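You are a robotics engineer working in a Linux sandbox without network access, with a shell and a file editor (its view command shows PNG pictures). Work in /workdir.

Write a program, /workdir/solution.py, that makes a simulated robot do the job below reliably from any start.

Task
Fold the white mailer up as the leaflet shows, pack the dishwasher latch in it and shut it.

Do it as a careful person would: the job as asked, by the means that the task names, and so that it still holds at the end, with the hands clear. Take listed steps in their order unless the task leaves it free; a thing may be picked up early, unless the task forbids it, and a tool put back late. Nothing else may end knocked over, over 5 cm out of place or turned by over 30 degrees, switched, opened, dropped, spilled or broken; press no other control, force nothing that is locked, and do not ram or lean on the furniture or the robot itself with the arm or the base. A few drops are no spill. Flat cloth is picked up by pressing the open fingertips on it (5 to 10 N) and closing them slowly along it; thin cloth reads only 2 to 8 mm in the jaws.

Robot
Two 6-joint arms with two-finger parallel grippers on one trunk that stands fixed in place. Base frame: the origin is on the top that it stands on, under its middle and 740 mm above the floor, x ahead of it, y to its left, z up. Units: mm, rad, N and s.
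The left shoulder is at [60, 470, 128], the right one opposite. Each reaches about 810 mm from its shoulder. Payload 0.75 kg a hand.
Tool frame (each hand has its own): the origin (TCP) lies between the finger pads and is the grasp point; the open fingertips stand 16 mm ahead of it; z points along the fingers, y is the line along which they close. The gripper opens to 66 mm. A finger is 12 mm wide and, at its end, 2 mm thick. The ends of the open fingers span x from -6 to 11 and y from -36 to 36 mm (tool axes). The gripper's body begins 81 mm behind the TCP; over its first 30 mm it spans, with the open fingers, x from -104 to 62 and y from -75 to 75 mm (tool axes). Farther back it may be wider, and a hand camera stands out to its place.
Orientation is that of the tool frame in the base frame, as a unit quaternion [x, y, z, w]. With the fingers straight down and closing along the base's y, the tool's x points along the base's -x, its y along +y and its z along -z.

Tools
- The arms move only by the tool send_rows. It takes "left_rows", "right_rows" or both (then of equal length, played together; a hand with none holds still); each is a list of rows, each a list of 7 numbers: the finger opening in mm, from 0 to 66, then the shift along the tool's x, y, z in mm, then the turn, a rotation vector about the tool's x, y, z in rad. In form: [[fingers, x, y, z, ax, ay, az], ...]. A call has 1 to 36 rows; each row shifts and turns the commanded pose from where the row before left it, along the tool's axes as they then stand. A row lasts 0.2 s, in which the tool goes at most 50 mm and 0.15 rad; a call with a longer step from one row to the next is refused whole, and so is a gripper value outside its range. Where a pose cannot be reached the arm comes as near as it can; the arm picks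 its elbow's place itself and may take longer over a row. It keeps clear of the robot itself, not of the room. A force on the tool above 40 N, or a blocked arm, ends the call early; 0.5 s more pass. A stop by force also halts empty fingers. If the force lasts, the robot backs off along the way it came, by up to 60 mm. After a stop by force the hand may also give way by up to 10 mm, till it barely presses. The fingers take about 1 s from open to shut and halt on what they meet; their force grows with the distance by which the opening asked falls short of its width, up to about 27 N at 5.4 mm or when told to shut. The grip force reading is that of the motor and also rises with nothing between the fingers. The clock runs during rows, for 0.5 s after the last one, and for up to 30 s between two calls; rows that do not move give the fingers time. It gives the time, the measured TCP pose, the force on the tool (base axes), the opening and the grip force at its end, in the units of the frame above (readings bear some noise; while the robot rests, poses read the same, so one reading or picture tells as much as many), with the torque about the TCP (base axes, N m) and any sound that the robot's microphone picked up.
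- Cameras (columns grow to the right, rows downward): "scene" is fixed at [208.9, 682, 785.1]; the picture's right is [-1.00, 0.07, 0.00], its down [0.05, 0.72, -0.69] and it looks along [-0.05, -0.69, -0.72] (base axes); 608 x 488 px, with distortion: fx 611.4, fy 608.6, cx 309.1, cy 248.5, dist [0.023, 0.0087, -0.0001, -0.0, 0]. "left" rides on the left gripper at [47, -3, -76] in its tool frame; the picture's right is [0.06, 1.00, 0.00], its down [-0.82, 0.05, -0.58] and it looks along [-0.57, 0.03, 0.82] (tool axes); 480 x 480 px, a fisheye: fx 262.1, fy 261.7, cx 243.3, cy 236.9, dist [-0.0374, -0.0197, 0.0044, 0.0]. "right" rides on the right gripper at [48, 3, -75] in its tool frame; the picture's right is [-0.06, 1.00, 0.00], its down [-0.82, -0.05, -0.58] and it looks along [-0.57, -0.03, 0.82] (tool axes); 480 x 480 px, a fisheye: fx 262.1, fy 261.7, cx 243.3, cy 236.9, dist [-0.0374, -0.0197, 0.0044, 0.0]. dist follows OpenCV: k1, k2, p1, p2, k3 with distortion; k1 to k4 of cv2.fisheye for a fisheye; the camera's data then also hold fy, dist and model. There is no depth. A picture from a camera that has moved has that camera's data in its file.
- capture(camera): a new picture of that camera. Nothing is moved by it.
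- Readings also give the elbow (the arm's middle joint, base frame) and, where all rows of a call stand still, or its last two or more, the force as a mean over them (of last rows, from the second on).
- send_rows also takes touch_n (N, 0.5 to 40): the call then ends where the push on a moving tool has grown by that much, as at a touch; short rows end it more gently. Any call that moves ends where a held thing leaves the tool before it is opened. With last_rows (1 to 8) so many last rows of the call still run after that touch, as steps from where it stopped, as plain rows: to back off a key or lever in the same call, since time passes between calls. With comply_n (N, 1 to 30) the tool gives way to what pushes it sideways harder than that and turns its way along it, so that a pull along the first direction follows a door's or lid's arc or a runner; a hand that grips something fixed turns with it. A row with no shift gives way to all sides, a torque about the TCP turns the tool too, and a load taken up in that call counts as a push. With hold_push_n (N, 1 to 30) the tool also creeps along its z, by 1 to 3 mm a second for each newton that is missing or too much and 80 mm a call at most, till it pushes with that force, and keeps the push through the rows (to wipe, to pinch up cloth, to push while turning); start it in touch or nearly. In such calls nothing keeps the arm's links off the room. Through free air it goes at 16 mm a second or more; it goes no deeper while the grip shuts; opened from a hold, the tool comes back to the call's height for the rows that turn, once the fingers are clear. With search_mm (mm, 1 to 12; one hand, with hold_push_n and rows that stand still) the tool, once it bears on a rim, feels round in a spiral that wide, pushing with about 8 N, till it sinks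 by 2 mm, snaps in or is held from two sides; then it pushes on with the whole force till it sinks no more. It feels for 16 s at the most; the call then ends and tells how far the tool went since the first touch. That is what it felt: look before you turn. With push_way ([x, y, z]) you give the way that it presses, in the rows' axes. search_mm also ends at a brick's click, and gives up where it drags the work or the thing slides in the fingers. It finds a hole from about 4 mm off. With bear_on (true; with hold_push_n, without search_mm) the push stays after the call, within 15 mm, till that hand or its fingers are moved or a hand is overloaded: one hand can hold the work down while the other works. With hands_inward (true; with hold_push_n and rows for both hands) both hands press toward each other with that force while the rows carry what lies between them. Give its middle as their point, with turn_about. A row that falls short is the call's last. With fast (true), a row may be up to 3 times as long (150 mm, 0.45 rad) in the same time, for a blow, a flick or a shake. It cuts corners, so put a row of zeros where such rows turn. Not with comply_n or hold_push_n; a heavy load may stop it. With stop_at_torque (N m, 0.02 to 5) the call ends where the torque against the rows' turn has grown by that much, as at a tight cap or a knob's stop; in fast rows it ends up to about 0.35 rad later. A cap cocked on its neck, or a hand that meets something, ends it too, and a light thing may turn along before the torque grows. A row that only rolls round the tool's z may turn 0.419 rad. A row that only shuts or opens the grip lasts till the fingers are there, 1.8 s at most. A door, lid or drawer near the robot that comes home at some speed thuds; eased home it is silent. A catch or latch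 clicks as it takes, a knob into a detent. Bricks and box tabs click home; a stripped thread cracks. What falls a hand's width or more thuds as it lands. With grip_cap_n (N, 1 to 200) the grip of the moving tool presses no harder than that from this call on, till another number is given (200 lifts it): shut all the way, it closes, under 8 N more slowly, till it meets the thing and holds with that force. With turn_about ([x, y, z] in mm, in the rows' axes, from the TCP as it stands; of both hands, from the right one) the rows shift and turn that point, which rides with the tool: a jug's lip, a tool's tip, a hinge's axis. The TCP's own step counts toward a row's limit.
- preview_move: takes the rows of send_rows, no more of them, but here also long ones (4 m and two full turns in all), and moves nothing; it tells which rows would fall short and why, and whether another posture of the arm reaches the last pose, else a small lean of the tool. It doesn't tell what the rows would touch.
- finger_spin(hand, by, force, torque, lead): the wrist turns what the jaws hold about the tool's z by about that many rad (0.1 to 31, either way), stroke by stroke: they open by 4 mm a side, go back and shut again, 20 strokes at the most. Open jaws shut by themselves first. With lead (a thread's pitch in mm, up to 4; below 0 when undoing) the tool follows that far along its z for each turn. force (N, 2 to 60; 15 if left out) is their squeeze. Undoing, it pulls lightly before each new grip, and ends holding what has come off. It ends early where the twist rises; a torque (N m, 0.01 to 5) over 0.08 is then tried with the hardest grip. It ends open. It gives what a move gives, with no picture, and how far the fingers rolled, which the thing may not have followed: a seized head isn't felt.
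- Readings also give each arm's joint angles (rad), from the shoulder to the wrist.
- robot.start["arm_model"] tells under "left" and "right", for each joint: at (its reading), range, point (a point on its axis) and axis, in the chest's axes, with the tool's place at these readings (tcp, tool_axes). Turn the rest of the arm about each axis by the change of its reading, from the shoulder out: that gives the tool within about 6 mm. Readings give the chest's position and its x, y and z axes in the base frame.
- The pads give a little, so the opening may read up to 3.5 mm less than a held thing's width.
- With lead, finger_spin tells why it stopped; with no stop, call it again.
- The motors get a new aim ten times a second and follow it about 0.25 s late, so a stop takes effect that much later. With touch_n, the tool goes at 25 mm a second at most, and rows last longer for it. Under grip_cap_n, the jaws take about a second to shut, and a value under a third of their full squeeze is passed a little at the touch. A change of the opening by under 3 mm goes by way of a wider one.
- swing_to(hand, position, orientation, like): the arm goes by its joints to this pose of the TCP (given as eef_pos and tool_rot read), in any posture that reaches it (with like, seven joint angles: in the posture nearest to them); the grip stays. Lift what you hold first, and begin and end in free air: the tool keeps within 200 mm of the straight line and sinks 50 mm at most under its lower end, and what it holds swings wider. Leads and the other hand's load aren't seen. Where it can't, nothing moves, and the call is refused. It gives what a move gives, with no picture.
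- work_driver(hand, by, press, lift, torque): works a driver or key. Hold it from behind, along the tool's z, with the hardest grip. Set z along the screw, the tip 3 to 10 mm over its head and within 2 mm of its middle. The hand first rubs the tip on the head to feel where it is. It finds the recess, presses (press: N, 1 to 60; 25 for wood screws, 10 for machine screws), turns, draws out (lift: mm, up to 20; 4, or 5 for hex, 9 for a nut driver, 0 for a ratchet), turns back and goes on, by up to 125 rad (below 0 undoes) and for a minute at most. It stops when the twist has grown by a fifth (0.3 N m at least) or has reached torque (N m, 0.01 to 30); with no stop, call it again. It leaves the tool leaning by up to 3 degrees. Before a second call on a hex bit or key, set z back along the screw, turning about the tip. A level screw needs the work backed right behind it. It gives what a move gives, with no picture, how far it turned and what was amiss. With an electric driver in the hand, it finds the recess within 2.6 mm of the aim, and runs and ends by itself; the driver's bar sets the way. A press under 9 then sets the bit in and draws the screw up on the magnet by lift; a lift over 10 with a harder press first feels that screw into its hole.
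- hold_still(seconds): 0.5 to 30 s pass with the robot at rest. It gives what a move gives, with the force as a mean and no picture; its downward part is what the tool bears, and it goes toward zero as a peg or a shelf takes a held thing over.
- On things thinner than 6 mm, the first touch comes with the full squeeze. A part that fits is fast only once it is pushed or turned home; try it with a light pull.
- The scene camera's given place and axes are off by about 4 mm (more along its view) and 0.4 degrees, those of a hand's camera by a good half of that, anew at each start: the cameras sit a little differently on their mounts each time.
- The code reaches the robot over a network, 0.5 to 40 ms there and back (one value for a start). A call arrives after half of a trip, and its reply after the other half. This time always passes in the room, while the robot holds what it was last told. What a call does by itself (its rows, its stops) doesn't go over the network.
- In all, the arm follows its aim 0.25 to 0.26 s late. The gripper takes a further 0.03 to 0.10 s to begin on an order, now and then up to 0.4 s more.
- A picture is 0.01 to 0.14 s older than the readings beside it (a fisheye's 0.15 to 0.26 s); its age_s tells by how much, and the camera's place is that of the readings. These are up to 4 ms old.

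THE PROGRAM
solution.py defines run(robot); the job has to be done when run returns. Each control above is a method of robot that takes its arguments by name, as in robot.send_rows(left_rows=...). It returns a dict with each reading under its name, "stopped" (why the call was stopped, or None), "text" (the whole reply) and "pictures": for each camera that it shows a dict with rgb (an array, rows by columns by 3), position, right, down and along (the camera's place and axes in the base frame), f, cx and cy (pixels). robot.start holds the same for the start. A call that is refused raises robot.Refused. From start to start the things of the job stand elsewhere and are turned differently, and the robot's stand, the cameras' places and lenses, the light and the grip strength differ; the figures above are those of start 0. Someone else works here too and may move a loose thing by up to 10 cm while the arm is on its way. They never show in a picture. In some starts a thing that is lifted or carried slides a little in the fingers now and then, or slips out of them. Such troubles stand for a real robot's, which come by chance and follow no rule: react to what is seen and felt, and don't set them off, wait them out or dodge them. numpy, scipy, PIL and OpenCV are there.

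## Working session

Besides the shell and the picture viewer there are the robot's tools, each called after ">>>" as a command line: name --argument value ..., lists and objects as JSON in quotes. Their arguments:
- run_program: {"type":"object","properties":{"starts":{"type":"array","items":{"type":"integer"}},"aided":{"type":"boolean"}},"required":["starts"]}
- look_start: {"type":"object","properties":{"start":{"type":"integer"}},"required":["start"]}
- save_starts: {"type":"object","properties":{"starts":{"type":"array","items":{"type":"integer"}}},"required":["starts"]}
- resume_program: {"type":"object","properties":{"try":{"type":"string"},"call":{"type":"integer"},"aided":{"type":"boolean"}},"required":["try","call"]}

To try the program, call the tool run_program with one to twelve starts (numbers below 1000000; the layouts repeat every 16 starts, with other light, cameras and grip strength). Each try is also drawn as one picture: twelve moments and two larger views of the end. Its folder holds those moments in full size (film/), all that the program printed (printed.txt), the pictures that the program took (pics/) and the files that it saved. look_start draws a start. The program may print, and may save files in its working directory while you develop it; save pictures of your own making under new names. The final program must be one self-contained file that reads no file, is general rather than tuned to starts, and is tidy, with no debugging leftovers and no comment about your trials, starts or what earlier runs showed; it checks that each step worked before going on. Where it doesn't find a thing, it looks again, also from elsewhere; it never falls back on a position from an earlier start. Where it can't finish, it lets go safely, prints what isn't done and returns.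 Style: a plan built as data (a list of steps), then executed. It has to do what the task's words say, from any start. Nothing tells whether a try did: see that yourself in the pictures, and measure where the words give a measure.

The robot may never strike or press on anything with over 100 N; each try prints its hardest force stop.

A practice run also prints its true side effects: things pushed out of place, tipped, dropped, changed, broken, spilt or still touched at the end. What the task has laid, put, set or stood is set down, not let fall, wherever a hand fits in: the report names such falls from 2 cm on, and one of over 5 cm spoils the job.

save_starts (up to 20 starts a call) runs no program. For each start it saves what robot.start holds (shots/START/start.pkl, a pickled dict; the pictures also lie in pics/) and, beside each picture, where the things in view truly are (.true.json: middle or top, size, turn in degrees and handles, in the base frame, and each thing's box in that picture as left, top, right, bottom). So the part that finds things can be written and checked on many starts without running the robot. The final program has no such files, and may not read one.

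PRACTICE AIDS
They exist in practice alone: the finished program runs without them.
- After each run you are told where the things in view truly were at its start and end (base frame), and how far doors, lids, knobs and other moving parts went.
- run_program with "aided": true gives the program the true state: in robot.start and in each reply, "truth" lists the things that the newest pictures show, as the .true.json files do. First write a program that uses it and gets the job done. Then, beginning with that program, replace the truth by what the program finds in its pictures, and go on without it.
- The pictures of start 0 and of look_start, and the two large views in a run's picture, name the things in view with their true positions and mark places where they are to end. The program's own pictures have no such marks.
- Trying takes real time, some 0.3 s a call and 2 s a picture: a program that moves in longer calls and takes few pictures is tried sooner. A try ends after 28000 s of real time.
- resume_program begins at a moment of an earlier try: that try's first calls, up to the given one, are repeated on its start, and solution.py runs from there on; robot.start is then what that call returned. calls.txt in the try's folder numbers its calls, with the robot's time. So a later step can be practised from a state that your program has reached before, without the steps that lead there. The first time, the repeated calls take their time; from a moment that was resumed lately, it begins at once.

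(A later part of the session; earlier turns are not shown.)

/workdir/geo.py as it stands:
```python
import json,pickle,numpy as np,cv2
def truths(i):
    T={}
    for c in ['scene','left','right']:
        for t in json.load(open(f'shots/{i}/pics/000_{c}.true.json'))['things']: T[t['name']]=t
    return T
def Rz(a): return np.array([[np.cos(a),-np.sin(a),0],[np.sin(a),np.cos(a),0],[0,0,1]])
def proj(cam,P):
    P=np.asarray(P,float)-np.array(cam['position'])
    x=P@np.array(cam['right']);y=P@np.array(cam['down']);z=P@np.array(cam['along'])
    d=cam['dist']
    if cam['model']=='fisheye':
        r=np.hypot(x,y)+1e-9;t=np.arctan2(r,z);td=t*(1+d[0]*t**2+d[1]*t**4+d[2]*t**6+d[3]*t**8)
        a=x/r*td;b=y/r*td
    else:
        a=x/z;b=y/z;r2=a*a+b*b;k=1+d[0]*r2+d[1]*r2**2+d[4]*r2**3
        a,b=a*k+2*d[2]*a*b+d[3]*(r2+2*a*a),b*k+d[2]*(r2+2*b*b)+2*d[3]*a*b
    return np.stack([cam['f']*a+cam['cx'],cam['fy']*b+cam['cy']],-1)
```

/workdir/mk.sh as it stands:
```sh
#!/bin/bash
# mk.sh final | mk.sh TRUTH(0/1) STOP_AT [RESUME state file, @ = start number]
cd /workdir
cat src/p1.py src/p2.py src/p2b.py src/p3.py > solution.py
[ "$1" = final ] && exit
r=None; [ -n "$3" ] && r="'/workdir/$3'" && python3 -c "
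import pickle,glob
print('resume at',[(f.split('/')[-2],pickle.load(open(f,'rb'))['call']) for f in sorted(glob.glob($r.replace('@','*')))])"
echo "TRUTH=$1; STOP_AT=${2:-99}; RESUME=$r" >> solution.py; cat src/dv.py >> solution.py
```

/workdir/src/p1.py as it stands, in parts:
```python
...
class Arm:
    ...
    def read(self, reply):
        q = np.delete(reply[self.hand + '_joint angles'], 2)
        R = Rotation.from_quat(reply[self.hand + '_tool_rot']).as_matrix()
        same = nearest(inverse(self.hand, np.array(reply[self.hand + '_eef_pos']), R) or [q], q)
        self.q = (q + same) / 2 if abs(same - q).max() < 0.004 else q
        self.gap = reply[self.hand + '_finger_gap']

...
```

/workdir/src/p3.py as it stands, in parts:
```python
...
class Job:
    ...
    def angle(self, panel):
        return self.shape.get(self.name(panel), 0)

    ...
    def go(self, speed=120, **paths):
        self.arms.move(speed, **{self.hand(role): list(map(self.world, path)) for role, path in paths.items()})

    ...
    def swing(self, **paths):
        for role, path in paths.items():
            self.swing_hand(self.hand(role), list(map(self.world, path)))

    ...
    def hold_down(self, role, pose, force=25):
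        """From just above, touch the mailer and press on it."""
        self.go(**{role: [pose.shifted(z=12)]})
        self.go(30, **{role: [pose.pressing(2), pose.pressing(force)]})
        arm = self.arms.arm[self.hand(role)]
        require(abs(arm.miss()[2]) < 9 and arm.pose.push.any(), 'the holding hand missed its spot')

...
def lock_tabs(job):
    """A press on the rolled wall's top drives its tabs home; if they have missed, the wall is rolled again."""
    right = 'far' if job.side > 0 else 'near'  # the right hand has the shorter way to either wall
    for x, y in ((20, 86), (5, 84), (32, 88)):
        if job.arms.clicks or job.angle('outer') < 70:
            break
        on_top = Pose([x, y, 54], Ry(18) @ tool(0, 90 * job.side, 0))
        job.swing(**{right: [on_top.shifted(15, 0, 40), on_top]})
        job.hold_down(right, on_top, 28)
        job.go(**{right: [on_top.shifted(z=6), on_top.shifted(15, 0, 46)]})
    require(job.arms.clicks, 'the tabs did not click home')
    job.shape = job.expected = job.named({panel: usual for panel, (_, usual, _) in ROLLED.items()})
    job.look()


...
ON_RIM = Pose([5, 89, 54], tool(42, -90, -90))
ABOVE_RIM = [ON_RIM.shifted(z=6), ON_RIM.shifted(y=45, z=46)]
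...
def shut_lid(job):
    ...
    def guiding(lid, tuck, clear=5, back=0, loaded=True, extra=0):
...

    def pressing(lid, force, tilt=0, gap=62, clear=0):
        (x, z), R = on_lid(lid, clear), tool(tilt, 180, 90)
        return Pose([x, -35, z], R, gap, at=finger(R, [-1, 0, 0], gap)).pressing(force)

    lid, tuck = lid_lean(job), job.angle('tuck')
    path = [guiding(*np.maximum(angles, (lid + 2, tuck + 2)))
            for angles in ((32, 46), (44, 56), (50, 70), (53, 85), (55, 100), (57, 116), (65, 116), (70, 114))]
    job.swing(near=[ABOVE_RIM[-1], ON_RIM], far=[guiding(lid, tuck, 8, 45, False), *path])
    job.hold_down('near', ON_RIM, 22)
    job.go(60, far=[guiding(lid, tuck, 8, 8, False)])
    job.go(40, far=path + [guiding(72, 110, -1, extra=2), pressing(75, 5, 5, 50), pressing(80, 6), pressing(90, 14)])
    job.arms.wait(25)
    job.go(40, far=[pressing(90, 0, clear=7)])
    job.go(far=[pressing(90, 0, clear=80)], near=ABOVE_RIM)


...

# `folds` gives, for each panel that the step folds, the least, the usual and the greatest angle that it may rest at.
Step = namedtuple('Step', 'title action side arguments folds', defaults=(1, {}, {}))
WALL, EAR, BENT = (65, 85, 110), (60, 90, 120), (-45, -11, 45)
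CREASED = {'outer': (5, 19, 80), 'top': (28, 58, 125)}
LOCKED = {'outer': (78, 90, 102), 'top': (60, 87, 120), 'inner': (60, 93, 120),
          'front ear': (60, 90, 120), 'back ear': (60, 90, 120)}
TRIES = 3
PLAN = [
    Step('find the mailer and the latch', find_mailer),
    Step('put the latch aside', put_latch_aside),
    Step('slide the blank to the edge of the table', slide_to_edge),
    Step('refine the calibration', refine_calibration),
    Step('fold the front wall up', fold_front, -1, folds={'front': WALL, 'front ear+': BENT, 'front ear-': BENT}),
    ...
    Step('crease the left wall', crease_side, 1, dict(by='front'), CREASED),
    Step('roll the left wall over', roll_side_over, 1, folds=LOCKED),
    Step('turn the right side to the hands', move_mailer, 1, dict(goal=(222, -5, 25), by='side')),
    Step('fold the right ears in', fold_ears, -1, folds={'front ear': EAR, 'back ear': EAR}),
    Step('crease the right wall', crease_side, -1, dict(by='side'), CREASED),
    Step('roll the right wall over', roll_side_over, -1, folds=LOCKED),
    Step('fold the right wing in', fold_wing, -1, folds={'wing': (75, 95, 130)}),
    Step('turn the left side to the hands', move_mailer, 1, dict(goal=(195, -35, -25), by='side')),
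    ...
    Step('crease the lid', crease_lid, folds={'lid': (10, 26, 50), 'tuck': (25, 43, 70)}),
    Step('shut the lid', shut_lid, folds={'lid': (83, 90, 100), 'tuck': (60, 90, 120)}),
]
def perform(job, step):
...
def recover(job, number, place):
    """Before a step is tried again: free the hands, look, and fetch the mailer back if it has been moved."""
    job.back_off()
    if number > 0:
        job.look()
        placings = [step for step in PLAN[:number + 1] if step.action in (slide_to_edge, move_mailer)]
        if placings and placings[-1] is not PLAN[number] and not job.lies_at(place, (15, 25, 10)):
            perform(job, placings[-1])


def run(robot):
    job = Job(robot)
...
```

```bash
cd /workdir; python3 - <<'E'
p='src/p3.py'; s=open(p).read()
def rep(a,b,n=1):
    global s
    assert s.count(a)>=1,a
    s=s.replace(a,b)
rep('''    """A press on the rolled wall's top drives its tabs home; if they have missed, the wall is rolled again."""''','''    """A press on the rolled wall's top drives its tabs home."""''')
rep("if job.arms.clicks or job.angle('outer') < 70:","if job.arms.clicks:")
rep('''    job.swing(near=[ABOVE_RIM[-1], ON_RIM], far=[guiding(lid, tuck, 8, 45, False), *path])
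    job.hold_down('near', ON_RIM, 22)
    job.go(60, far=[guiding(lid, tuck, 8, 8, False)])
    job.go(40, far=path + [guiding(72, 110, -1, extra=2), pressing(75, 5, 5, 50), pressing(80, 6), pressing(90, 14)])
''','''    path = [guiding(lid, tuck, 8, 45, False), guiding(lid, tuck, 8, 8, False), *path,
            guiding(72, 110, -1, extra=2), pressing(75, 5, 5, 50), pressing(80, 6)]
    if lid > 70:  # the flap is in already
        path = [pressing(90, 0, clear=80), pressing(80, 0, clear=12)]
    job.swing(near=[ABOVE_RIM[-1], ON_RIM], far=path)
    job.hold_down('near', ON_RIM, 22)
    job.go(60, far=path[1:2])
    job.go(40, far=path[2:] + [pressing(90, 14)])
''')
rep('''# `folds` gives, for each panel that the step folds, the least, the usual and the greatest angle that it may rest at.
Step = namedtuple('Step', 'title action side arguments folds', defaults=(1, {}, {}))''','''# `folds` gives, for each panel that the step folds, the least, the usual and the greatest angle that it may rest at.
# When a step fails, so many steps before it as `redo` says are done again with it.
Step = namedtuple('Step', 'title action side arguments folds redo', defaults=(1, {}, {}, 0))''')
rep('''LOCKED = {'outer': (78, 90, 102), 'top': (60, 87, 120), 'inner': (60, 93, 120),
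          'front ear': (60, 90, 120), 'back ear': (60, 90, 120)}''','''HIDDEN = (30, 90, 150)
ROLLED = {'outer': (72, 90, 108), 'top': HIDDEN, 'inner': HIDDEN, 'front ear': HIDDEN, 'back ear': HIDDEN}''')
rep('''    Step('roll the left wall over', roll_side_over, 1, folds=LOCKED),
''','''    Step('roll the left wall over', roll_side_over, 1, folds=ROLLED),
    Step('lock the left wall', lock_tabs, 1, redo=1),
''')
rep('''    Step('roll the right wall over', roll_side_over, -1, folds=LOCKED),
''','''    Step('roll the right wall over', roll_side_over, -1, folds=ROLLED),
    Step('lock the right wall', lock_tabs, -1, redo=1),
''')
rep("'lid': (83, 90, 100), 'tuck': (60, 90, 120)","'lid': (82, 90, 105), 'tuck': HIDDEN")
rep('''            perform(job, placings[-1])
''','''            perform(job, placings[-1])
    for step in PLAN[number - PLAN[number].redo:number]:
        perform(job, step)
''')
open(p,'w').write(s)
E
python3 dry2.py 9 366 2>&1 | cut -c1-220; python3 dry2.py 12 269 2>&1 | grep -E 'FAIL|done|reach|roll|lock| 5 | 6 '| cut -c1-220
```

```text
  0 _fm 19 views
  3 refine_calibration 10 views
  4 fold_front rows 73: r table finger1_4 -6
  9 crease_side rows 162: r limit 5 4
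  9 crease_side rows 163: r limit 5 3
  20 pack_latch rows 340: l lid rail 13
  20 pack_latch rows 341: l base finger1_0 2; l front finger1_7 2; l lid rail 10; l wing- block 14
  22 shut_lid SWING r 365: r pole @330 8
dry done 377 calls
  9 crease_side rows 159: r limit 5 4
  9 crease_side rows 160: r limit 5 3
  20 pack_latch rows 338: l base finger1_0 2; l front finger1_7 2; l lid rail 10; l wing- block 14
dry done 374 calls
```

```bash
cd /workdir; ./mk.sh 0 99
```

```text
(no output)
```

>>> run_program --starts '[32,33,34,35,37,38,39,40,41,43,44,47]' --aided true

```text
start 32: the program ran to its end; ended at 690 s after 390 calls; force stops 0; side effects: none; picture: runs/072_start32/film.png
truly, at the start (base frame, mm): white mailer middle [142.0, -12.0, 2.0], turned 84.0 degrees; dishwasher latch middle [146.0, 270.0, 12.0], turned -144.0 degrees; white mailer inside top [138.0, -11.0, 3.0], turned 84.0 degrees; white mailer front wall middle [223.0, -21.0, 2.0], turned to 0.0 degrees (shut 90.0, open 0.0); white mailer right front ear middle [235.0, 93.0, 2.0], turned to -0.0 degrees (shut 90.0, open 0.0); white mailer left front ear middle [210.0, -134.0, 2.0], turned to -0.0 degrees (shut 90.0, open 0.0); white mailer right outer wall middle [155.0, 107.0, 2.0], turned to -0.0 degrees (shut 90.0, open 0.0); white mailer right wall top middle [159.0, 135.0, 2.0], turned to 0.0 degrees (shut 90.0, open 0.0); white mailer left outer wall middle [129.0, -130.0, 2.0], turned to -0.0 degrees (shut 90.0, open 0.0); white mailer right inner wall middle [162.0, 164.0, 2.0], turned to 0.0 degrees (shut 90.0, open 0.0); white mailer left wall top middle [126.0, -158.0, 2.0], turned to 0.0 degrees (shut 90.0, open 0.0); white mailer left inner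 wall middle [123.0, -187.0, 2.0], turned to 0.0 degrees (shut 90.0, open 0.0); white mailer back wall middle [61.0, -2.0, 2.0], turned to -0.0 degrees (shut 90.0, open 0.0); white mailer left back ear middle [49.0, -117.0, 2.0], turned to 0.0 degrees (shut 90.0, open 0.0); white mailer lid middle [-19.0, 6.0, 2.0], turned to -0.0 degrees (shut 90.0, open 0.0); white mailer left lid wing middle [-32.0, -93.0, 2.0], turned to 0.0 degrees (shut 90.0, open 0.0)
truly, at the end (base frame, mm): white mailer middle [200.0, -129.0, 2.0], turned 64.0 degrees; dishwasher latch middle [83.0, 292.0, 12.0], turned 137.0 degrees; white mailer inside top [197.0, -127.0, 3.0], turned 64.0 degrees; white mailer right lid wing middle [177.0, -5.0, 107.0], turned to 1.2 degrees (shut 90.0, open 0.0); white mailer tuck flap middle [120.0, -89.0, 181.0], turned to 0.1 degrees (shut 90.0, open 0.0); white mailer right inner wall middle [245.0, -39.0, 54.0], turned to 77.0 degrees (shut 90.0, open 0.0); white mailer right wall top middle [256.0, -17.0, 45.0], turned to 39.3 degrees (shut 90.0, open 0.0); white mailer left lid wing middle [90.0, -186.0, 108.0], turned to 7.1 degrees (shut 90.0, open 0.0); white mailer lid middle [132.0, -95.0, 106.0], turned to -0.2 degrees (shut 90.0, open 0.0); white mailer left front ear middle [206.0, -259.0, 25.0], turned to -9.3 degrees (shut 90.0, open 0.0); white mailer right back ear middle [208.0, -31.0, 30.0], turned to 86.6 degrees (shut 90.0, open 0.0); white mailer right outer wall middle [249.0, -31.0, 22.0], turned to 52.1 degrees (shut 90.0, open 0.0); white mailer right front ear middle [271.0, -63.0, 28.0], turned to 89.1 degrees (shut 90.0, open 0.0); white mailer front wall middle [253.0, -155.0, 27.0], turned to 85.0 degrees (shut 90.0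, open 0.0); white mailer left outer wall middle [148.0, -235.0, 2.0], turned to 0.6 degrees (shut 90.0, open 0.0); white mailer left wall top middle [135.0, -261.0, 2.0], turned to 0.3 degrees (shut 90.0, open 0.0)
truly, parts that move: white mailer front wall turns from 90 (shut) to 0 (open) degrees: 0 at the start, 0 to 144.1 on the way, 85 at the end; white mailer right front ear turns from 90 (shut) to 0 (open) degrees: -0 at the start, -22.3 to 156.3 on the way, 89.1 at the end; white mailer left front ear turns from 90 (shut) to 0 (open) degrees: -0 at the start, -22.3 to -0 on the way, -9.3 at the end; white mailer right outer wall turns from 90 (shut) to 0 (open) degrees: -0 at the start, -0.1 to 90.2 on the way, 52.1 at the end; white mailer right wall top turns from 90 (shut) to 0 (open) degrees: 0 at the start, 0 to 100.2 on the way, 39.3 at the end; white mailer left outer wall turns from 90 (shut) to 0 (open) degrees: -0 at the start, -0.1 to 2.4 on the way, 0.6 at the end; white mailer right inner wall turns from 90 (shut) to 0 (open) degrees: 0 at the start, 0 to 129.6 on the way, 77 at the end; white mailer left wall top turns from 90 (shut) to 0 (open) degrees: 0 at the start, 0 to 1.9 on the way, 0.3 at the end
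Trying to roll the left wall over: the outer panel rests at 50 degrees.
Trying to roll the left wall over: the outer panel rests at 50 degrees.
Trying to roll the left wall over: the outer panel rests at 50 degrees.
Not done: roll the left wall over; lock the left wall; turn the right side to the hands; fold the right ears in; crease the right wall; roll the right wall over; lock the right wall; fold the right wing in; turn the left side to the hands; fold the left wing in; pack the latch; crease the lid; shut the lid

start 33: the program ran to its end; ended at 811 s after 413 calls; force stops 0; side effects: none; picture: runs/072_start33/film.png
truly, at the start (base frame, mm): white mailer middle [165.0, -120.0, 2.0], turned 101.0 degrees; dishwasher latch middle [149.0, 223.0, 12.0], turned -95.0 degrees; white mailer inside top [161.0, -121.0, 3.0], turned 101.0 degrees; white mailer right front ear middle [223.0, 8.0, 2.0], turned to -0.0 degrees (shut 90.0, open 0.0); white mailer front wall middle [246.0, -105.0, 2.0], turned to 0.0 degrees (shut 90.0, open 0.0); white mailer left front ear middle [266.0, -217.0, 2.0], turned to -0.0 degrees (shut 90.0, open 0.0); white mailer right wall top middle [138.0, 25.0, 2.0], turned to 0.0 degrees (shut 90.0, open 0.0); white mailer right outer wall middle [143.0, -3.0, 2.0], turned to -0.0 degrees (shut 90.0, open 0.0); white mailer right inner wall middle [132.0, 53.0, 2.0], turned to 0.0 degrees (shut 90.0, open 0.0); white mailer left outer wall middle [187.0, -237.0, 2.0], turned to -0.0 degrees (shut 90.0, open 0.0); white mailer left wall top middle [193.0, -265.0, 2.0], turned to 0.0 degrees (shut 90.0, open 0.0); white mailer left inner wall middle [198.0, -293.0, 2.0], turned to 0.0 degrees (shut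 90.0, open 0.0); white mailer left back ear middle [107.0, -247.0, 2.0], turned to 0.0 degrees (shut 90.0, open 0.0); white mailer right back ear middle [65.0, -22.0, 2.0], turned to 0.0 degrees (shut 90.0, open 0.0); white mailer back wall middle [85.0, -135.0, 2.0], turned to -0.0 degrees (shut 90.0, open 0.0); white mailer left lid wing middle [23.0, -249.0, 2.0], turned to 0.0 degrees (shut 90.0, open 0.0)
truly, at the end (base frame, mm): white mailer middle [226.0, 1.0, 2.0], turned 115.0 degrees; dishwasher latch middle [101.0, 280.0, 12.0], turned -46.0 degrees; white mailer inside top [222.0, 0.0, 3.0], turned 115.0 degrees; white mailer left lid wing middle [215.0, -114.0, 109.0], turned to 6.7 degrees (shut 90.0, open 0.0); white mailer tuck flap middle [169.0, -24.0, 184.0], turned to 0.1 degrees (shut 90.0, open 0.0); white mailer right lid wing middle [132.0, 68.0, 109.0], turned to 8.7 degrees (shut 90.0, open 0.0); white mailer lid middle [171.0, -24.0, 107.0], turned to 1.3 degrees (shut 90.0, open 0.0); white mailer right wall top middle [188.0, 83.0, 53.0], turned to 87.8 degrees (shut 90.0, open 0.0); white mailer left back ear middle [233.0, -93.0, 27.0], turned to 93.3 degrees (shut 90.0, open 0.0); white mailer left front ear middle [293.0, -64.0, 27.0], turned to 95.7 degrees (shut 90.0, open 0.0); white mailer right inner wall middle [190.0, 80.0, 28.0], turned to 91.4 degrees (shut 90.0, open 0.0); white mailer right outer wall middle [187.0, 86.0, 27.0], turned to 89.4 degrees (shut 90.0, open 0.0); white mailer left inner wall middle [300.0, -158.0, 2.0], turned to 0.8 degrees (shut 90.0, open 0.0); white mailer left wall top middle [288.0, -133.0, 2.0], turned to 0.8 degrees (shut 90.0, open 0.0); white mailer front wall middle [279.0, 26.0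, 27.0], turned to 86.5 degrees (shut 90.0, open 0.0); white mailer left outer wall middle [276.0, -107.0, 2.0], turned to 0.1 degrees (shut 90.0, open 0.0)
truly, parts that move: white mailer right front ear turns from 90 (shut) to 0 (open) degrees: -0 at the start, -27.9 to 158.6 on the way, 89.4 at the end; white mailer front wall turns from 90 (shut) to 0 (open) degrees: 0 at the start, 0 to 146.7 on the way, 86.5 at the end; white mailer left front ear turns from 90 (shut) to 0 (open) degrees: -0 at the start, -27.9 to 160.4 on the way, 95.7 at the end; white mailer right wall top turns from 90 (shut) to 0 (open) degrees: 0 at the start, 0 to 103.9 on the way, 87.8 at the end; white mailer right outer wall turns from 90 (shut) to 0 (open) degrees: -0 at the start, -0.1 to 90.6 on the way, 89.4 at the end; white mailer right inner wall turns from 90 (shut) to 0 (open) degrees: 0 at the start, 0 to 109.3 on the way, 91.4 at the end; white mailer left outer wall turns from 90 (shut) to 0 (open) degrees: -0 at the start, -0 to 2.4 on the way, 0.1 at the end; white mailer left wall top turns from 90 (shut) to 0 (open) degrees: 0 at the start, 0 to 1.5 on the way, 0.8 at the end
Trying to fold the right ears in: the front ear panel rests at -1 degrees.
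Trying to fold the right ears in: the front ear panel rests at -1 degrees.
Trying to fold the right ears in: the front ear panel rests at -1 degrees.
Not done: fold the right ears in; crease the right wall; roll the right wall over; lock the right wall; fold the right wing in; turn the left side to the hands; fold the left wing in; pack the latch; crease the lid; shut the lid

start 34: the program ran to its end; ended at 1042 s after 515 calls; force stops 0; side effects: none; picture: runs/072_start34/film.png
truly, at the start (base frame, mm): white mailer middle [227.0, 16.0, 2.0], turned 117.0 degrees; dishwasher latch middle [97.0, 273.0, 12.0], turned -6.0 degrees; white mailer inside top [223.0, 14.0, 3.0], turned 117.0 degrees; white mailer front wall middle [300.0, 52.0, 2.0], turned to 0.0 degrees (shut 90.0, open 0.0); white mailer left front ear middle [351.0, -50.0, 2.0], turned to -0.0 degrees (shut 90.0, open 0.0); white mailer left outer wall middle [281.0, -91.0, 2.0], turned to -0.0 degrees (shut 90.0, open 0.0); white mailer left wall top middle [294.0, -116.0, 2.0], turned to 0.0 degrees (shut 90.0, open 0.0); white mailer back wall middle [154.0, -21.0, 2.0], turned to -0.0 degrees (shut 90.0, open 0.0); white mailer left inner wall middle [306.0, -142.0, 2.0], turned to 0.0 degrees (shut 90.0, open 0.0); white mailer left back ear middle [206.0, -123.0, 2.0], turned to 0.0 degrees (shut 90.0, open 0.0); white mailer right front ear middle [247.0, 154.0, 2.0], turned to -0.0 degrees (shut 90.0, open 0.0); white mailer right outer wall middle [173.0, 122.0, 2.0], turned to -0.0 degrees (shut 90.0, open 0.0); white mailer right wall top middle [160.0, 148.0, 2.0], turned to 0.0 degrees (shut 90.0, open 0.0); white mailer right back ear middle [103.0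, 82.0, 2.0], turned to 0.0 degrees (shut 90.0, open 0.0); white mailer lid middle [82.0, -57.0, 2.0], turned to -0.0 degrees (shut 90.0, open 0.0); white mailer left lid wing middle [126.0, -148.0, 2.0], turned to 0.0 degrees (shut 90.0, open 0.0)
truly, at the end (base frame, mm): white mailer right wall top middle [235.0, 47.0, 53.0], turned to 86.2 degrees (shut 90.0, open 0.0); white mailer left wall top middle [157.0, -116.0, 53.0], turned to 81.1 degrees (shut 90.0, open 0.0); white mailer right lid wing middle [231.0, 38.0, 32.0], turned to 94.2 degrees (shut 90.0, open 0.0); white mailer right outer wall middle [236.0, 50.0, 27.0], turned to 89.4 degrees (shut 90.0, open 0.0); white mailer right inner wall middle [233.0, 44.0, 28.0], turned to 93.0 degrees (shut 90.0, open 0.0); white mailer left lid wing middle [162.0, -107.0, 32.0], turned to 96.5 degrees (shut 90.0, open 0.0); white mailer left inner wall middle [159.0, -112.0, 29.0], turned to 98.0 degrees (shut 90.0, open 0.0); white mailer left outer wall middle [156.0, -119.0, 27.0], turned to 89.5 degrees (shut 90.0, open 0.0); white mailer lid middle [196.0, -34.0, 50.0], turned to 91.0 degrees (shut 90.0, open 0.0); white mailer front wall middle [249.0, -59.0, 27.0], turned to 86.2 degrees (shut 90.0, open 0.0); white mailer tuck flap middle [245.0, -57.0, 26.0], turned to 88.4 degrees (shut 90.0, open 0.0); white mailer back wall middle [146.0, -10.0, 27.0], turned to 91.4 degrees (shut 90.0, open 0.0)
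truly, parts that move: white mailer front wall turns from 90 (shut) to 0 (open) degrees: 0 at the start, 0 to 142.8 on the way, 86.2 at the end; white mailer left front ear turns from 90 (shut) to 0 (open) degrees: -0 at the start, -18.4 to 156.5 on the way, 89.5 at the end; white mailer left outer wall turns from 90 (shut) to 0 (open) degrees: -0 at the start, -0 to 89.9 on the way, 89.5 at the end; white mailer left wall top turns from 90 (shut) to 0 (open) degrees: 0 at the start, 0 to 101.7 on the way, 81.1 at the end; white mailer back wall turns from 90 (shut) to 0 (open) degrees: -0 at the start, -0 to 91.5 on the way, 91.4 at the end; white mailer left inner wall turns from 90 (shut) to 0 (open) degrees: 0 at the start, 0 to 109.4 on the way, 98 at the end; white mailer left back ear turns from 90 (shut) to 0 (open) degrees: 0 at the start, -5.5 to 152.8 on the way, 89.5 at the end; white mailer right front ear turns from 90 (shut) to 0 (open) degrees: -0 at the start, -18.4 to 157.8 on the way, 89.5 at the end
The latch is packed and the mailer is shut.

start 35: the program ran to its end; ended at 1027 s after 519 calls; force stops 0; side effects: none; picture: runs/072_start35/film.png
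truly, at the start (base frame, mm): white mailer middle [184.0, -114.0, 2.0], turned 78.0 degrees; dishwasher latch middle [182.0, 199.0, 12.0], turned 51.0 degrees; white mailer inside top [180.0, -113.0, 3.0], turned 78.0 degrees; white mailer right front ear middle [286.0, -18.0, 2.0], turned to -0.0 degrees (shut 90.0, open 0.0); white mailer right inner wall middle [220.0, 59.0, 2.0], turned to 0.0 degrees (shut 90.0, open 0.0); white mailer right wall top middle [214.0, 31.0, 2.0], turned to 0.0 degrees (shut 90.0, open 0.0); white mailer right outer wall middle [208.0, 3.0, 2.0], turned to -0.0 degrees (shut 90.0, open 0.0); white mailer front wall middle [264.0, -130.0, 2.0], turned to 0.0 degrees (shut 90.0, open 0.0); white mailer left front ear middle [239.0, -242.0, 2.0], turned to -0.0 degrees (shut 90.0, open 0.0); white mailer right back ear middle [128.0, 15.0, 2.0], turned to 0.0 degrees (shut 90.0, open 0.0); white mailer left outer wall middle [159.0, -230.0, 2.0], turned to -0.0 degrees (shut 90.0, open 0.0); white mailer left wall top middle [154.0, -258.0, 2.0], turned to 0.0 degrees (shut 90.0, open 0.0); white mailer left inner wall middle [148.0, -286.0, 2.0], turned to 0.0 degrees (shut 90.0, open 0.0); white mailer back wall middle [103.0, -97.0, 2.0], turned to -0.0 degrees (shut 90.0, open 0.0); white mailer left back ear middle [81.0, -209.0, 2.0], turned to 0.0 degrees (shut 90.0, open 0.0); white mailer right lid wing middle [44.0, 18.0, 2.0], turned to 0.0 degrees (shut 90.0, open 0.0)
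truly, at the end (base frame, mm): white mailer right wall top middle [237.0, 44.0, 53.0], turned to 83.5 degrees (shut 90.0, open 0.0); white mailer left wall top middle [163.0, -121.0, 53.0], turned to 80.6 degrees (shut 90.0, open 0.0); white mailer left front ear middle [194.0, -135.0, 28.0], turned to 89.5 degrees (shut 90.0, open 0.0); white mailer right lid wing middle [234.0, 35.0, 32.0], turned to 93.7 degrees (shut 90.0, open 0.0); white mailer right outer wall middle [238.0, 47.0, 27.0], turned to 89.5 degrees (shut 90.0, open 0.0); white mailer right inner wall middle [235.0, 40.0, 28.0], turned to 95.7 degrees (shut 90.0, open 0.0); white mailer left lid wing middle [168.0, -112.0, 32.0], turned to 96.9 degrees (shut 90.0, open 0.0); white mailer left inner wall middle [164.0, -118.0, 29.0], turned to 98.5 degrees (shut 90.0, open 0.0); white mailer left outer wall middle [162.0, -124.0, 27.0], turned to 89.5 degrees (shut 90.0, open 0.0); white mailer lid middle [200.0, -39.0, 50.0], turned to 90.9 degrees (shut 90.0, open 0.0); white mailer front wall middle [253.0, -63.0, 27.0], turned to 85.5 degrees (shut 90.0, open 0.0); white mailer tuck flap middle [249.0, -61.0, 26.0], turned to 88.5 degrees (shut 90.0, open 0.0); white mailer back wall middle [149.0, -16.0, 27.0], turned to 91.5 degrees (shut 90.0, open 0.0)
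truly, parts that move: white mailer right front ear turns from 90 (shut) to 0 (open) degrees: -0 at the start, -21.9 to 157.3 on the way, 89.4 at the end; white mailer right inner wall turns from 90 (shut) to 0 (open) degrees: 0 at the start, 0 to 110 on the way, 95.7 at the end; white mailer right wall top turns from 90 (shut) to 0 (open) degrees: 0 at the start, 0 to 99.2 on the way, 83.5 at the end; white mailer right outer wall turns from 90 (shut) to 0 (open) degrees: -0 at the start, -0.1 to 90.1 on the way, 89.5 at the end; white mailer front wall turns from 90 (shut) to 0 (open) degrees: 0 at the start, 0 to 144 on the way, 85.5 at the end; white mailer left front ear turns from 90 (shut) to 0 (open) degrees: -0 at the start, -21.9 to 156.7 on the way, 89.5 at the end; white mailer right back ear turns from 90 (shut) to 0 (open) degrees: 0 at the start, -6.1 to 153.4 on the way, 89.5 at the end; white mailer left outer wall turns from 90 (shut) to 0 (open) degrees: -0 at the start, -0 to 90 on the way, 89.5 at the end
The latch is packed and the mailer is shut.

start 37: the program ran to its end; ended at 1157 s after 574 calls; force stops 0; side effects: none; picture: runs/072_start37/film.png
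truly, at the start (base frame, mm): white mailer middle [137.0, -112.0, 2.0], turned 77.0 degrees; dishwasher latch middle [57.0, 242.0, 12.0], turned -146.0 degrees; white mailer right front ear middle [242.0, -19.0, 2.0], turned to -0.0 degrees (shut 90.0, open 0.0); white mailer right inner wall middle [177.0, 60.0, 2.0], turned to 0.0 degrees (shut 90.0, open 0.0); white mailer left front ear middle [190.0, -242.0, 2.0], turned to -0.0 degrees (shut 90.0, open 0.0); white mailer front wall middle [217.0, -130.0, 2.0], turned to 0.0 degrees (shut 90.0, open 0.0); white mailer right wall top middle [171.0, 32.0, 2.0], turned to 0.0 degrees (shut 90.0, open 0.0); white mailer right outer wall middle [164.0, 4.0, 2.0], turned to -0.0 degrees (shut 90.0, open 0.0); white mailer left outer wall middle [110.0, -228.0, 2.0], turned to -0.0 degrees (shut 90.0, open 0.0); white mailer left wall top middle [104.0, -256.0, 2.0], turned to 0.0 degrees (shut 90.0, open 0.0); white mailer left inner wall middle [97.0, -283.0, 2.0], turned to 0.0 degrees (shut 90.0, open 0.0); white mailer left back ear middle [33.0, -205.0, 2.0], turned to 0.0 degrees (shut 90.0, open 0.0); white mailer back wall middle [57.0, -93.0, 2.0], turned to -0.0 degrees (shut 90.0, open 0.0); white mailer right lid wing middle [0.0, 23.0, 2.0], turned to 0.0 degrees (shut 90.0, open 0.0); white mailer lid middle [-21.0, -75.0, 2.0], turned to -0.0 degrees (shut 90.0, open 0.0)
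truly, at the end (base frame, mm): white mailer right wall top middle [226.0, 49.0, 52.0], turned to 92.6 degrees (shut 90.0, open 0.0); white mailer left wall top middle [154.0, -116.0, 53.0], turned to 89.0 degrees (shut 90.0, open 0.0); white mailer right lid wing middle [223.0, 40.0, 32.0], turned to 94.7 degrees (shut 90.0, open 0.0); white mailer right outer wall middle [227.0, 52.0, 27.0], turned to 89.4 degrees (shut 90.0, open 0.0); white mailer right inner wall middle [225.0, 46.0, 27.0], turned to 86.6 degrees (shut 90.0, open 0.0); white mailer left front ear middle [185.0, -129.0, 27.0], turned to 89.5 degrees (shut 90.0, open 0.0); white mailer left lid wing middle [159.0, -107.0, 32.0], turned to 97.2 degrees (shut 90.0, open 0.0); white mailer left outer wall middle [153.0, -119.0, 27.0], turned to 89.4 degrees (shut 90.0, open 0.0); white mailer left inner wall middle [156.0, -113.0, 28.0], turned to 90.2 degrees (shut 90.0, open 0.0); white mailer lid middle [190.0, -33.0, 50.0], turned to 90.9 degrees (shut 90.0, open 0.0); white mailer front wall middle [243.0, -57.0, 27.0], turned to 86.8 degrees (shut 90.0, open 0.0); white mailer tuck flap middle [240.0, -55.0, 26.0], turned to 88.5 degrees (shut 90.0, open 0.0); white mailer back wall middle [139.0, -11.0, 27.0], turned to 91.5 degrees (shut 90.0, open 0.0)
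truly, parts that move: white mailer right front ear turns from 90 (shut) to 0 (open) degrees: -0 at the start, -27.1 to 157.7 on the way, 89.5 at the end; white mailer right inner wall turns from 90 (shut) to 0 (open) degrees: 0 at the start, 0 to 110.4 on the way, 86.6 at the end; white mailer left front ear turns from 90 (shut) to 0 (open) degrees: -0 at the start, -27.1 to 160 on the way, 89.5 at the end; white mailer front wall turns from 90 (shut) to 0 (open) degrees: 0 at the start, 0 to 145.9 on the way, 86.8 at the end; white mailer right wall top turns from 90 (shut) to 0 (open) degrees: 0 at the start, 0 to 96.4 on the way, 92.6 at the end; white mailer right outer wall turns from 90 (shut) to 0 (open) degrees: -0 at the start, -0.1 to 90.5 on the way, 89.4 at the end; white mailer left outer wall turns from 90 (shut) to 0 (open) degrees: -0 at the start, -0 to 89.9 on the way, 89.4 at the end; white mailer left wall top turns from 90 (shut) to 0 (open) degrees: 0 at the start, 0 to 103.3 on the way, 89 at the end
Trying to fold the right ears in: the front ear panel rests at -2 degrees.
Trying to shut the lid: the lid panel rests at 82 degrees.
The latch is packed and the mailer is shut.

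start 38: the program ran to its end; ended at 821 s after 415 calls; force stops 0; side effects: none; picture: runs/072_start38/film.png
truly, at the start (base frame, mm): white mailer middle [151.0, -111.0, 2.0], turned 111.0 degrees; dishwasher latch middle [170.0, 201.0, 12.0], turned -95.0 degrees; white mailer inside top [147.0, -113.0, 3.0], turned 111.0 degrees; white mailer left front ear middle [267.0, -190.0, 2.0], turned to -0.0 degrees (shut 90.0, open 0.0); white mailer right front ear middle [186.0, 24.0, 2.0], turned to -0.0 degrees (shut 90.0, open 0.0); white mailer left inner wall middle [213.0, -276.0, 2.0], turned to 0.0 degrees (shut 90.0, open 0.0); white mailer left wall top middle [203.0, -250.0, 2.0], turned to 0.0 degrees (shut 90.0, open 0.0); white mailer front wall middle [228.0, -83.0, 2.0], turned to 0.0 degrees (shut 90.0, open 0.0); white mailer left outer wall middle [193.0, -223.0, 2.0], turned to -0.0 degrees (shut 90.0, open 0.0); white mailer right outer wall middle [109.0, 0.0, 2.0], turned to -0.0 degrees (shut 90.0, open 0.0); white mailer right wall top middle [99.0, 27.0, 2.0], turned to 0.0 degrees (shut 90.0, open 0.0); white mailer left back ear middle [116.0, -247.0, 2.0], turned to 0.0 degrees (shut 90.0, open 0.0); white mailer right inner wall middle [89.0, 54.0, 2.0], turned to 0.0 degrees (shut 90.0, open 0.0); white mailer back wall middle [74.0, -140.0, 2.0], turned to -0.0 degrees (shut 90.0, open 0.0); white mailer left lid wing middle [33.0, -263.0, 2.0], turned to 0.0 degrees (shut 90.0, open 0.0); white mailer right back ear middle [35.0, -32.0, 2.0], turned to 0.0 degrees (shut 90.0, open 0.0)
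truly, at the end (base frame, mm): white mailer middle [222.0, 2.0, 2.0], turned 115.0 degrees; dishwasher latch middle [93.0, 285.0, 12.0], turned -49.0 degrees; white mailer inside top [218.0, 1.0, 3.0], turned 115.0 degrees; white mailer left lid wing middle [213.0, -113.0, 109.0], turned to 6.0 degrees (shut 90.0, open 0.0); white mailer tuck flap middle [167.0, -23.0, 184.0], turned to 0.1 degrees (shut 90.0, open 0.0); white mailer lid middle [168.0, -23.0, 107.0], turned to 1.3 degrees (shut 90.0, open 0.0); white mailer right lid wing middle [126.0, 68.0, 109.0], turned to 1.2 degrees (shut 90.0, open 0.0); white mailer right wall top middle [183.0, 84.0, 53.0], turned to 86.8 degrees (shut 90.0, open 0.0); white mailer left back ear middle [230.0, -92.0, 27.0], turned to 91.6 degrees (shut 90.0, open 0.0); white mailer right front ear middle [214.0, 98.0, 27.0], turned to 89.4 degrees (shut 90.0, open 0.0); white mailer left front ear middle [293.0, -70.0, 27.0], turned to 76.6 degrees (shut 90.0, open 0.0); white mailer right inner wall middle [185.0, 80.0, 28.0], turned to 92.4 degrees (shut 90.0, open 0.0); white mailer right outer wall middle [182.0, 87.0, 27.0], turned to 89.4 degrees (shut 90.0, open 0.0); white mailer left inner wall middle [297.0, -157.0, 2.0], turned to 0.8 degrees (shut 90.0, open 0.0); white mailer left wall top middle [285.0, -131.0, 2.0], turned to 0.7 degrees (shut 90.0, open 0.0); white mailer front wall middle [274.0, 27.0, 27.0], turned to 86.4 degrees (shut 90.0, open 0.0)
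truly, parts that move: white mailer left front ear turns from 90 (shut) to 0 (open) degrees: -0 at the start, -26.3 to 158.7 on the way, 76.6 at the end; white mailer right front ear turns from 90 (shut) to 0 (open) degrees: -0 at the start, -26.3 to 155.8 on the way, 89.4 at the end; white mailer left inner wall turns from 90 (shut) to 0 (open) degrees: 0 at the start, 0 to 1.4 on the way, 0.8 at the end; white mailer left wall top turns from 90 (shut) to 0 (open) degrees: 0 at the start, 0 to 1.8 on the way, 0.7 at the end; white mailer front wall turns from 90 (shut) to 0 (open) degrees: 0 at the start, 0 to 145.6 on the way, 86.4 at the end; white mailer left outer wall turns from 90 (shut) to 0 (open) degrees: -0 at the start, -0 to 2.3 on the way, 0.1 at the end; white mailer right outer wall turns from 90 (shut) to 0 (open) degrees: -0 at the start, -0.1 to 90 on the way, 89.4 at the end; white mailer right wall top turns from 90 (shut) to 0 (open) degrees: 0 at the start, 0 to 102 on the way, 86.8 at the end
Trying to fold the right ears in: the front ear panel rests at -3 degrees.
Trying to fold the right ears in: the front ear panel rests at -4 degrees.
Trying to fold the right ears in: the front ear panel rests at -3 degrees.
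Not done: fold the right ears in; crease the right wall; roll the right wall over; lock the right wall; fold the right wing in; turn the left side to the hands; fold the left wing in; pack the latch; crease the lid; shut the lid

start 39: the program ran to its end; ended at 936 s after 492 calls; force stops 0; side effects: none; picture: runs/072_start39/film.png
truly, at the start (base frame, mm): white mailer middle [196.0, -85.0, 2.0], turned 66.0 degrees; dishwasher latch middle [11.0, 198.0, 12.0], turned -119.0 degrees; white mailer inside top [192.0, -84.0, 3.0], turned 66.0 degrees; white mailer front wall middle [271.0, -118.0, 2.0], turned to 0.0 degrees (shut 90.0, open 0.0); white mailer right inner wall middle [267.0, 76.0, 2.0], turned to 0.0 degrees (shut 90.0, open 0.0); white mailer right wall top middle [256.0, 50.0, 2.0], turned to 0.0 degrees (shut 90.0, open 0.0); white mailer right front ear middle [316.0, -13.0, 2.0], turned to -0.0 degrees (shut 90.0, open 0.0); white mailer right outer wall middle [244.0, 23.0, 2.0], turned to -0.0 degrees (shut 90.0, open 0.0); white mailer left front ear middle [224.0, -223.0, 2.0], turned to -0.0 degrees (shut 90.0, open 0.0); white mailer right back ear middle [168.0, 52.0, 2.0], turned to 0.0 degrees (shut 90.0, open 0.0); white mailer left outer wall middle [148.0, -194.0, 2.0], turned to -0.0 degrees (shut 90.0, open 0.0); white mailer left wall top middle [136.0, -221.0, 2.0], turned to 0.0 degrees (shut 90.0, open 0.0); white mailer left inner wall middle [125.0, -247.0, 2.0], turned to 0.0 degrees (shut 90.0, open 0.0); white mailer back wall middle [121.0, -52.0, 2.0], turned to -0.0 degrees (shut 90.0, open 0.0); white mailer left back ear middle [76.0, -158.0, 2.0], turned to 0.0 degrees (shut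 90.0, open 0.0); white mailer right lid wing middle [86.0, 73.0, 2.0], turned to 0.0 degrees (shut 90.0, open 0.0)
truly, at the end (base frame, mm): white mailer middle [259.0, -186.0, 2.0], turned 38.0 degrees; dishwasher latch middle [191.0, -38.0, 12.0], turned -116.0 degrees; white mailer inside top [257.0, -183.0, 3.0], turned 38.0 degrees; white mailer tuck flap middle [229.0, -148.0, 184.0], turned to 0.1 degrees (shut 90.0, open 0.0); white mailer right lid wing middle [302.0, -109.0, 108.0], turned to 92.2 degrees (shut 90.0, open 0.0); white mailer lid middle [227.0, -145.0, 107.0], turned to 1.6 degrees (shut 90.0, open 0.0); white mailer right wall top middle [330.0, -130.0, 53.0], turned to 84.7 degrees (shut 90.0, open 0.0); white mailer left lid wing middle [176.0, -208.0, 108.0], turned to 97.5 degrees (shut 90.0, open 0.0); white mailer right outer wall middle [333.0, -128.0, 27.0], turned to 89.5 degrees (shut 90.0, open 0.0); white mailer right inner wall middle [327.0, -132.0, 28.0], turned to 94.5 degrees (shut 90.0, open 0.0); white mailer left wall top middle [189.0, -242.0, 53.0], turned to 80.9 degrees (shut 90.0, open 0.0); white mailer back wall middle [225.0, -142.0, 27.0], turned to 91.3 degrees (shut 90.0, open 0.0); white mailer left front ear middle [209.0, -268.0, 27.0], turned to 89.5 degrees (shut 90.0, open 0.0); white mailer front wall middle [295.0, -232.0, 27.0], turned to 85.8 degrees (shut 90.0, open 0.0); white mailer left inner wall middle [191.0, -240.0, 29.0], turned to 98.2 degrees (shut 90.0, open 0.0); white mailer left outer wall middle [186.0, -244.0, 27.0], turned to 89.5 degrees (shut 90.0, open 0.0)
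truly, parts that move: white mailer front wall turns from 90 (shut) to 0 (open) degrees: 0 at the start, 0 to 145 on the way, 85.8 at the end; white mailer right inner wall turns from 90 (shut) to 0 (open) degrees: 0 at the start, 0 to 110.7 on the way, 94.5 at the end; white mailer right wall top turns from 90 (shut) to 0 (open) degrees: 0 at the start, 0 to 103.2 on the way, 84.7 at the end; white mailer right front ear turns from 90 (shut) to 0 (open) degrees: -0 at the start, -24.6 to 159.3 on the way, 89.5 at the end; white mailer right outer wall turns from 90 (shut) to 0 (open) degrees: -0 at the start, -0.1 to 90 on the way, 89.5 at the end; white mailer left front ear turns from 90 (shut) to 0 (open) degrees: -0 at the start, -24.6 to 156.6 on the way, 89.5 at the end; white mailer right back ear turns from 90 (shut) to 0 (open) degrees: 0 at the start, -4.9 to 153.3 on the way, 89.5 at the end; white mailer left outer wall turns from 90 (shut) to 0 (open) degrees: -0 at the start, -0 to 90.1 on the way, 89.5 at the end
Trying to pack the latch: the box has moved.
Trying to pack the latch: the left hand cannot reach.
Trying to pack the latch: the left hand cannot reach.
Not done: pack the latch; crease the lid; shut the lid

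start 40: the program ran to its end; ended at 823 s after 416 calls; force stops 0; side effects: none; picture: runs/072_start40/film.png
truly, at the start (base frame, mm): white mailer middle [117.0, -155.0, 2.0], turned 81.0 degrees; dishwasher latch middle [155.0, 166.0, 12.0], turned -10.0 degrees; white mailer inside top [113.0, -154.0, 3.0], turned 81.0 degrees; white mailer left front ear middle [178.0, -281.0, 2.0], turned to -0.0 degrees (shut 90.0, open 0.0); white mailer left inner wall middle [89.0, -329.0, 2.0], turned to 0.0 degrees (shut 90.0, open 0.0); white mailer left wall top middle [93.0, -301.0, 2.0], turned to 0.0 degrees (shut 90.0, open 0.0); white mailer left outer wall middle [98.0, -272.0, 2.0], turned to -0.0 degrees (shut 90.0, open 0.0); white mailer front wall middle [198.0, -168.0, 2.0], turned to 0.0 degrees (shut 90.0, open 0.0)
truly, at the end (base frame, mm): white mailer middle [213.0, 0.0, 2.0], turned 115.0 degrees; dishwasher latch middle [88.0, 286.0, 12.0], turned -45.0 degrees; white mailer inside top [210.0, -2.0, 3.0], turned 115.0 degrees; white mailer left lid wing middle [204.0, -115.0, 109.0], turned to 6.2 degrees (shut 90.0, open 0.0); white mailer tuck flap middle [159.0, -25.0, 184.0], turned to 0.2 degrees (shut 90.0, open 0.0); white mailer right lid wing middle [118.0, 66.0, 109.0], turned to 1.2 degrees (shut 90.0, open 0.0); white mailer lid middle [160.0, -25.0, 107.0], turned to 1.1 degrees (shut 90.0, open 0.0); white mailer right wall top middle [176.0, 81.0, 53.0], turned to 87.4 degrees (shut 90.0, open 0.0); white mailer left back ear middle [222.0, -96.0, 27.0], turned to 90.3 degrees (shut 90.0, open 0.0); white mailer left front ear middle [285.0, -73.0, 27.0], turned to 76.6 degrees (shut 90.0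, open 0.0); white mailer right inner wall middle [177.0, 78.0, 28.0], turned to 91.8 degrees (shut 90.0, open 0.0); white mailer right outer wall middle [174.0, 84.0, 27.0], turned to 89.4 degrees (shut 90.0, open 0.0); white mailer left inner wall middle [288.0, -160.0, 2.0], turned to 0.8 degrees (shut 90.0, open 0.0); white mailer left wall top middle [276.0, -135.0, 2.0], turned to 0.7 degrees (shut 90.0, open 0.0); white mailer front wall middle [266.0, 24.0, 27.0], turned to 86.4 degrees (shut 90.0, open 0.0); white mailer left outer wall middle [264.0, -108.0, 2.0], turned to 0.1 degrees (shut 90.0, open 0.0)
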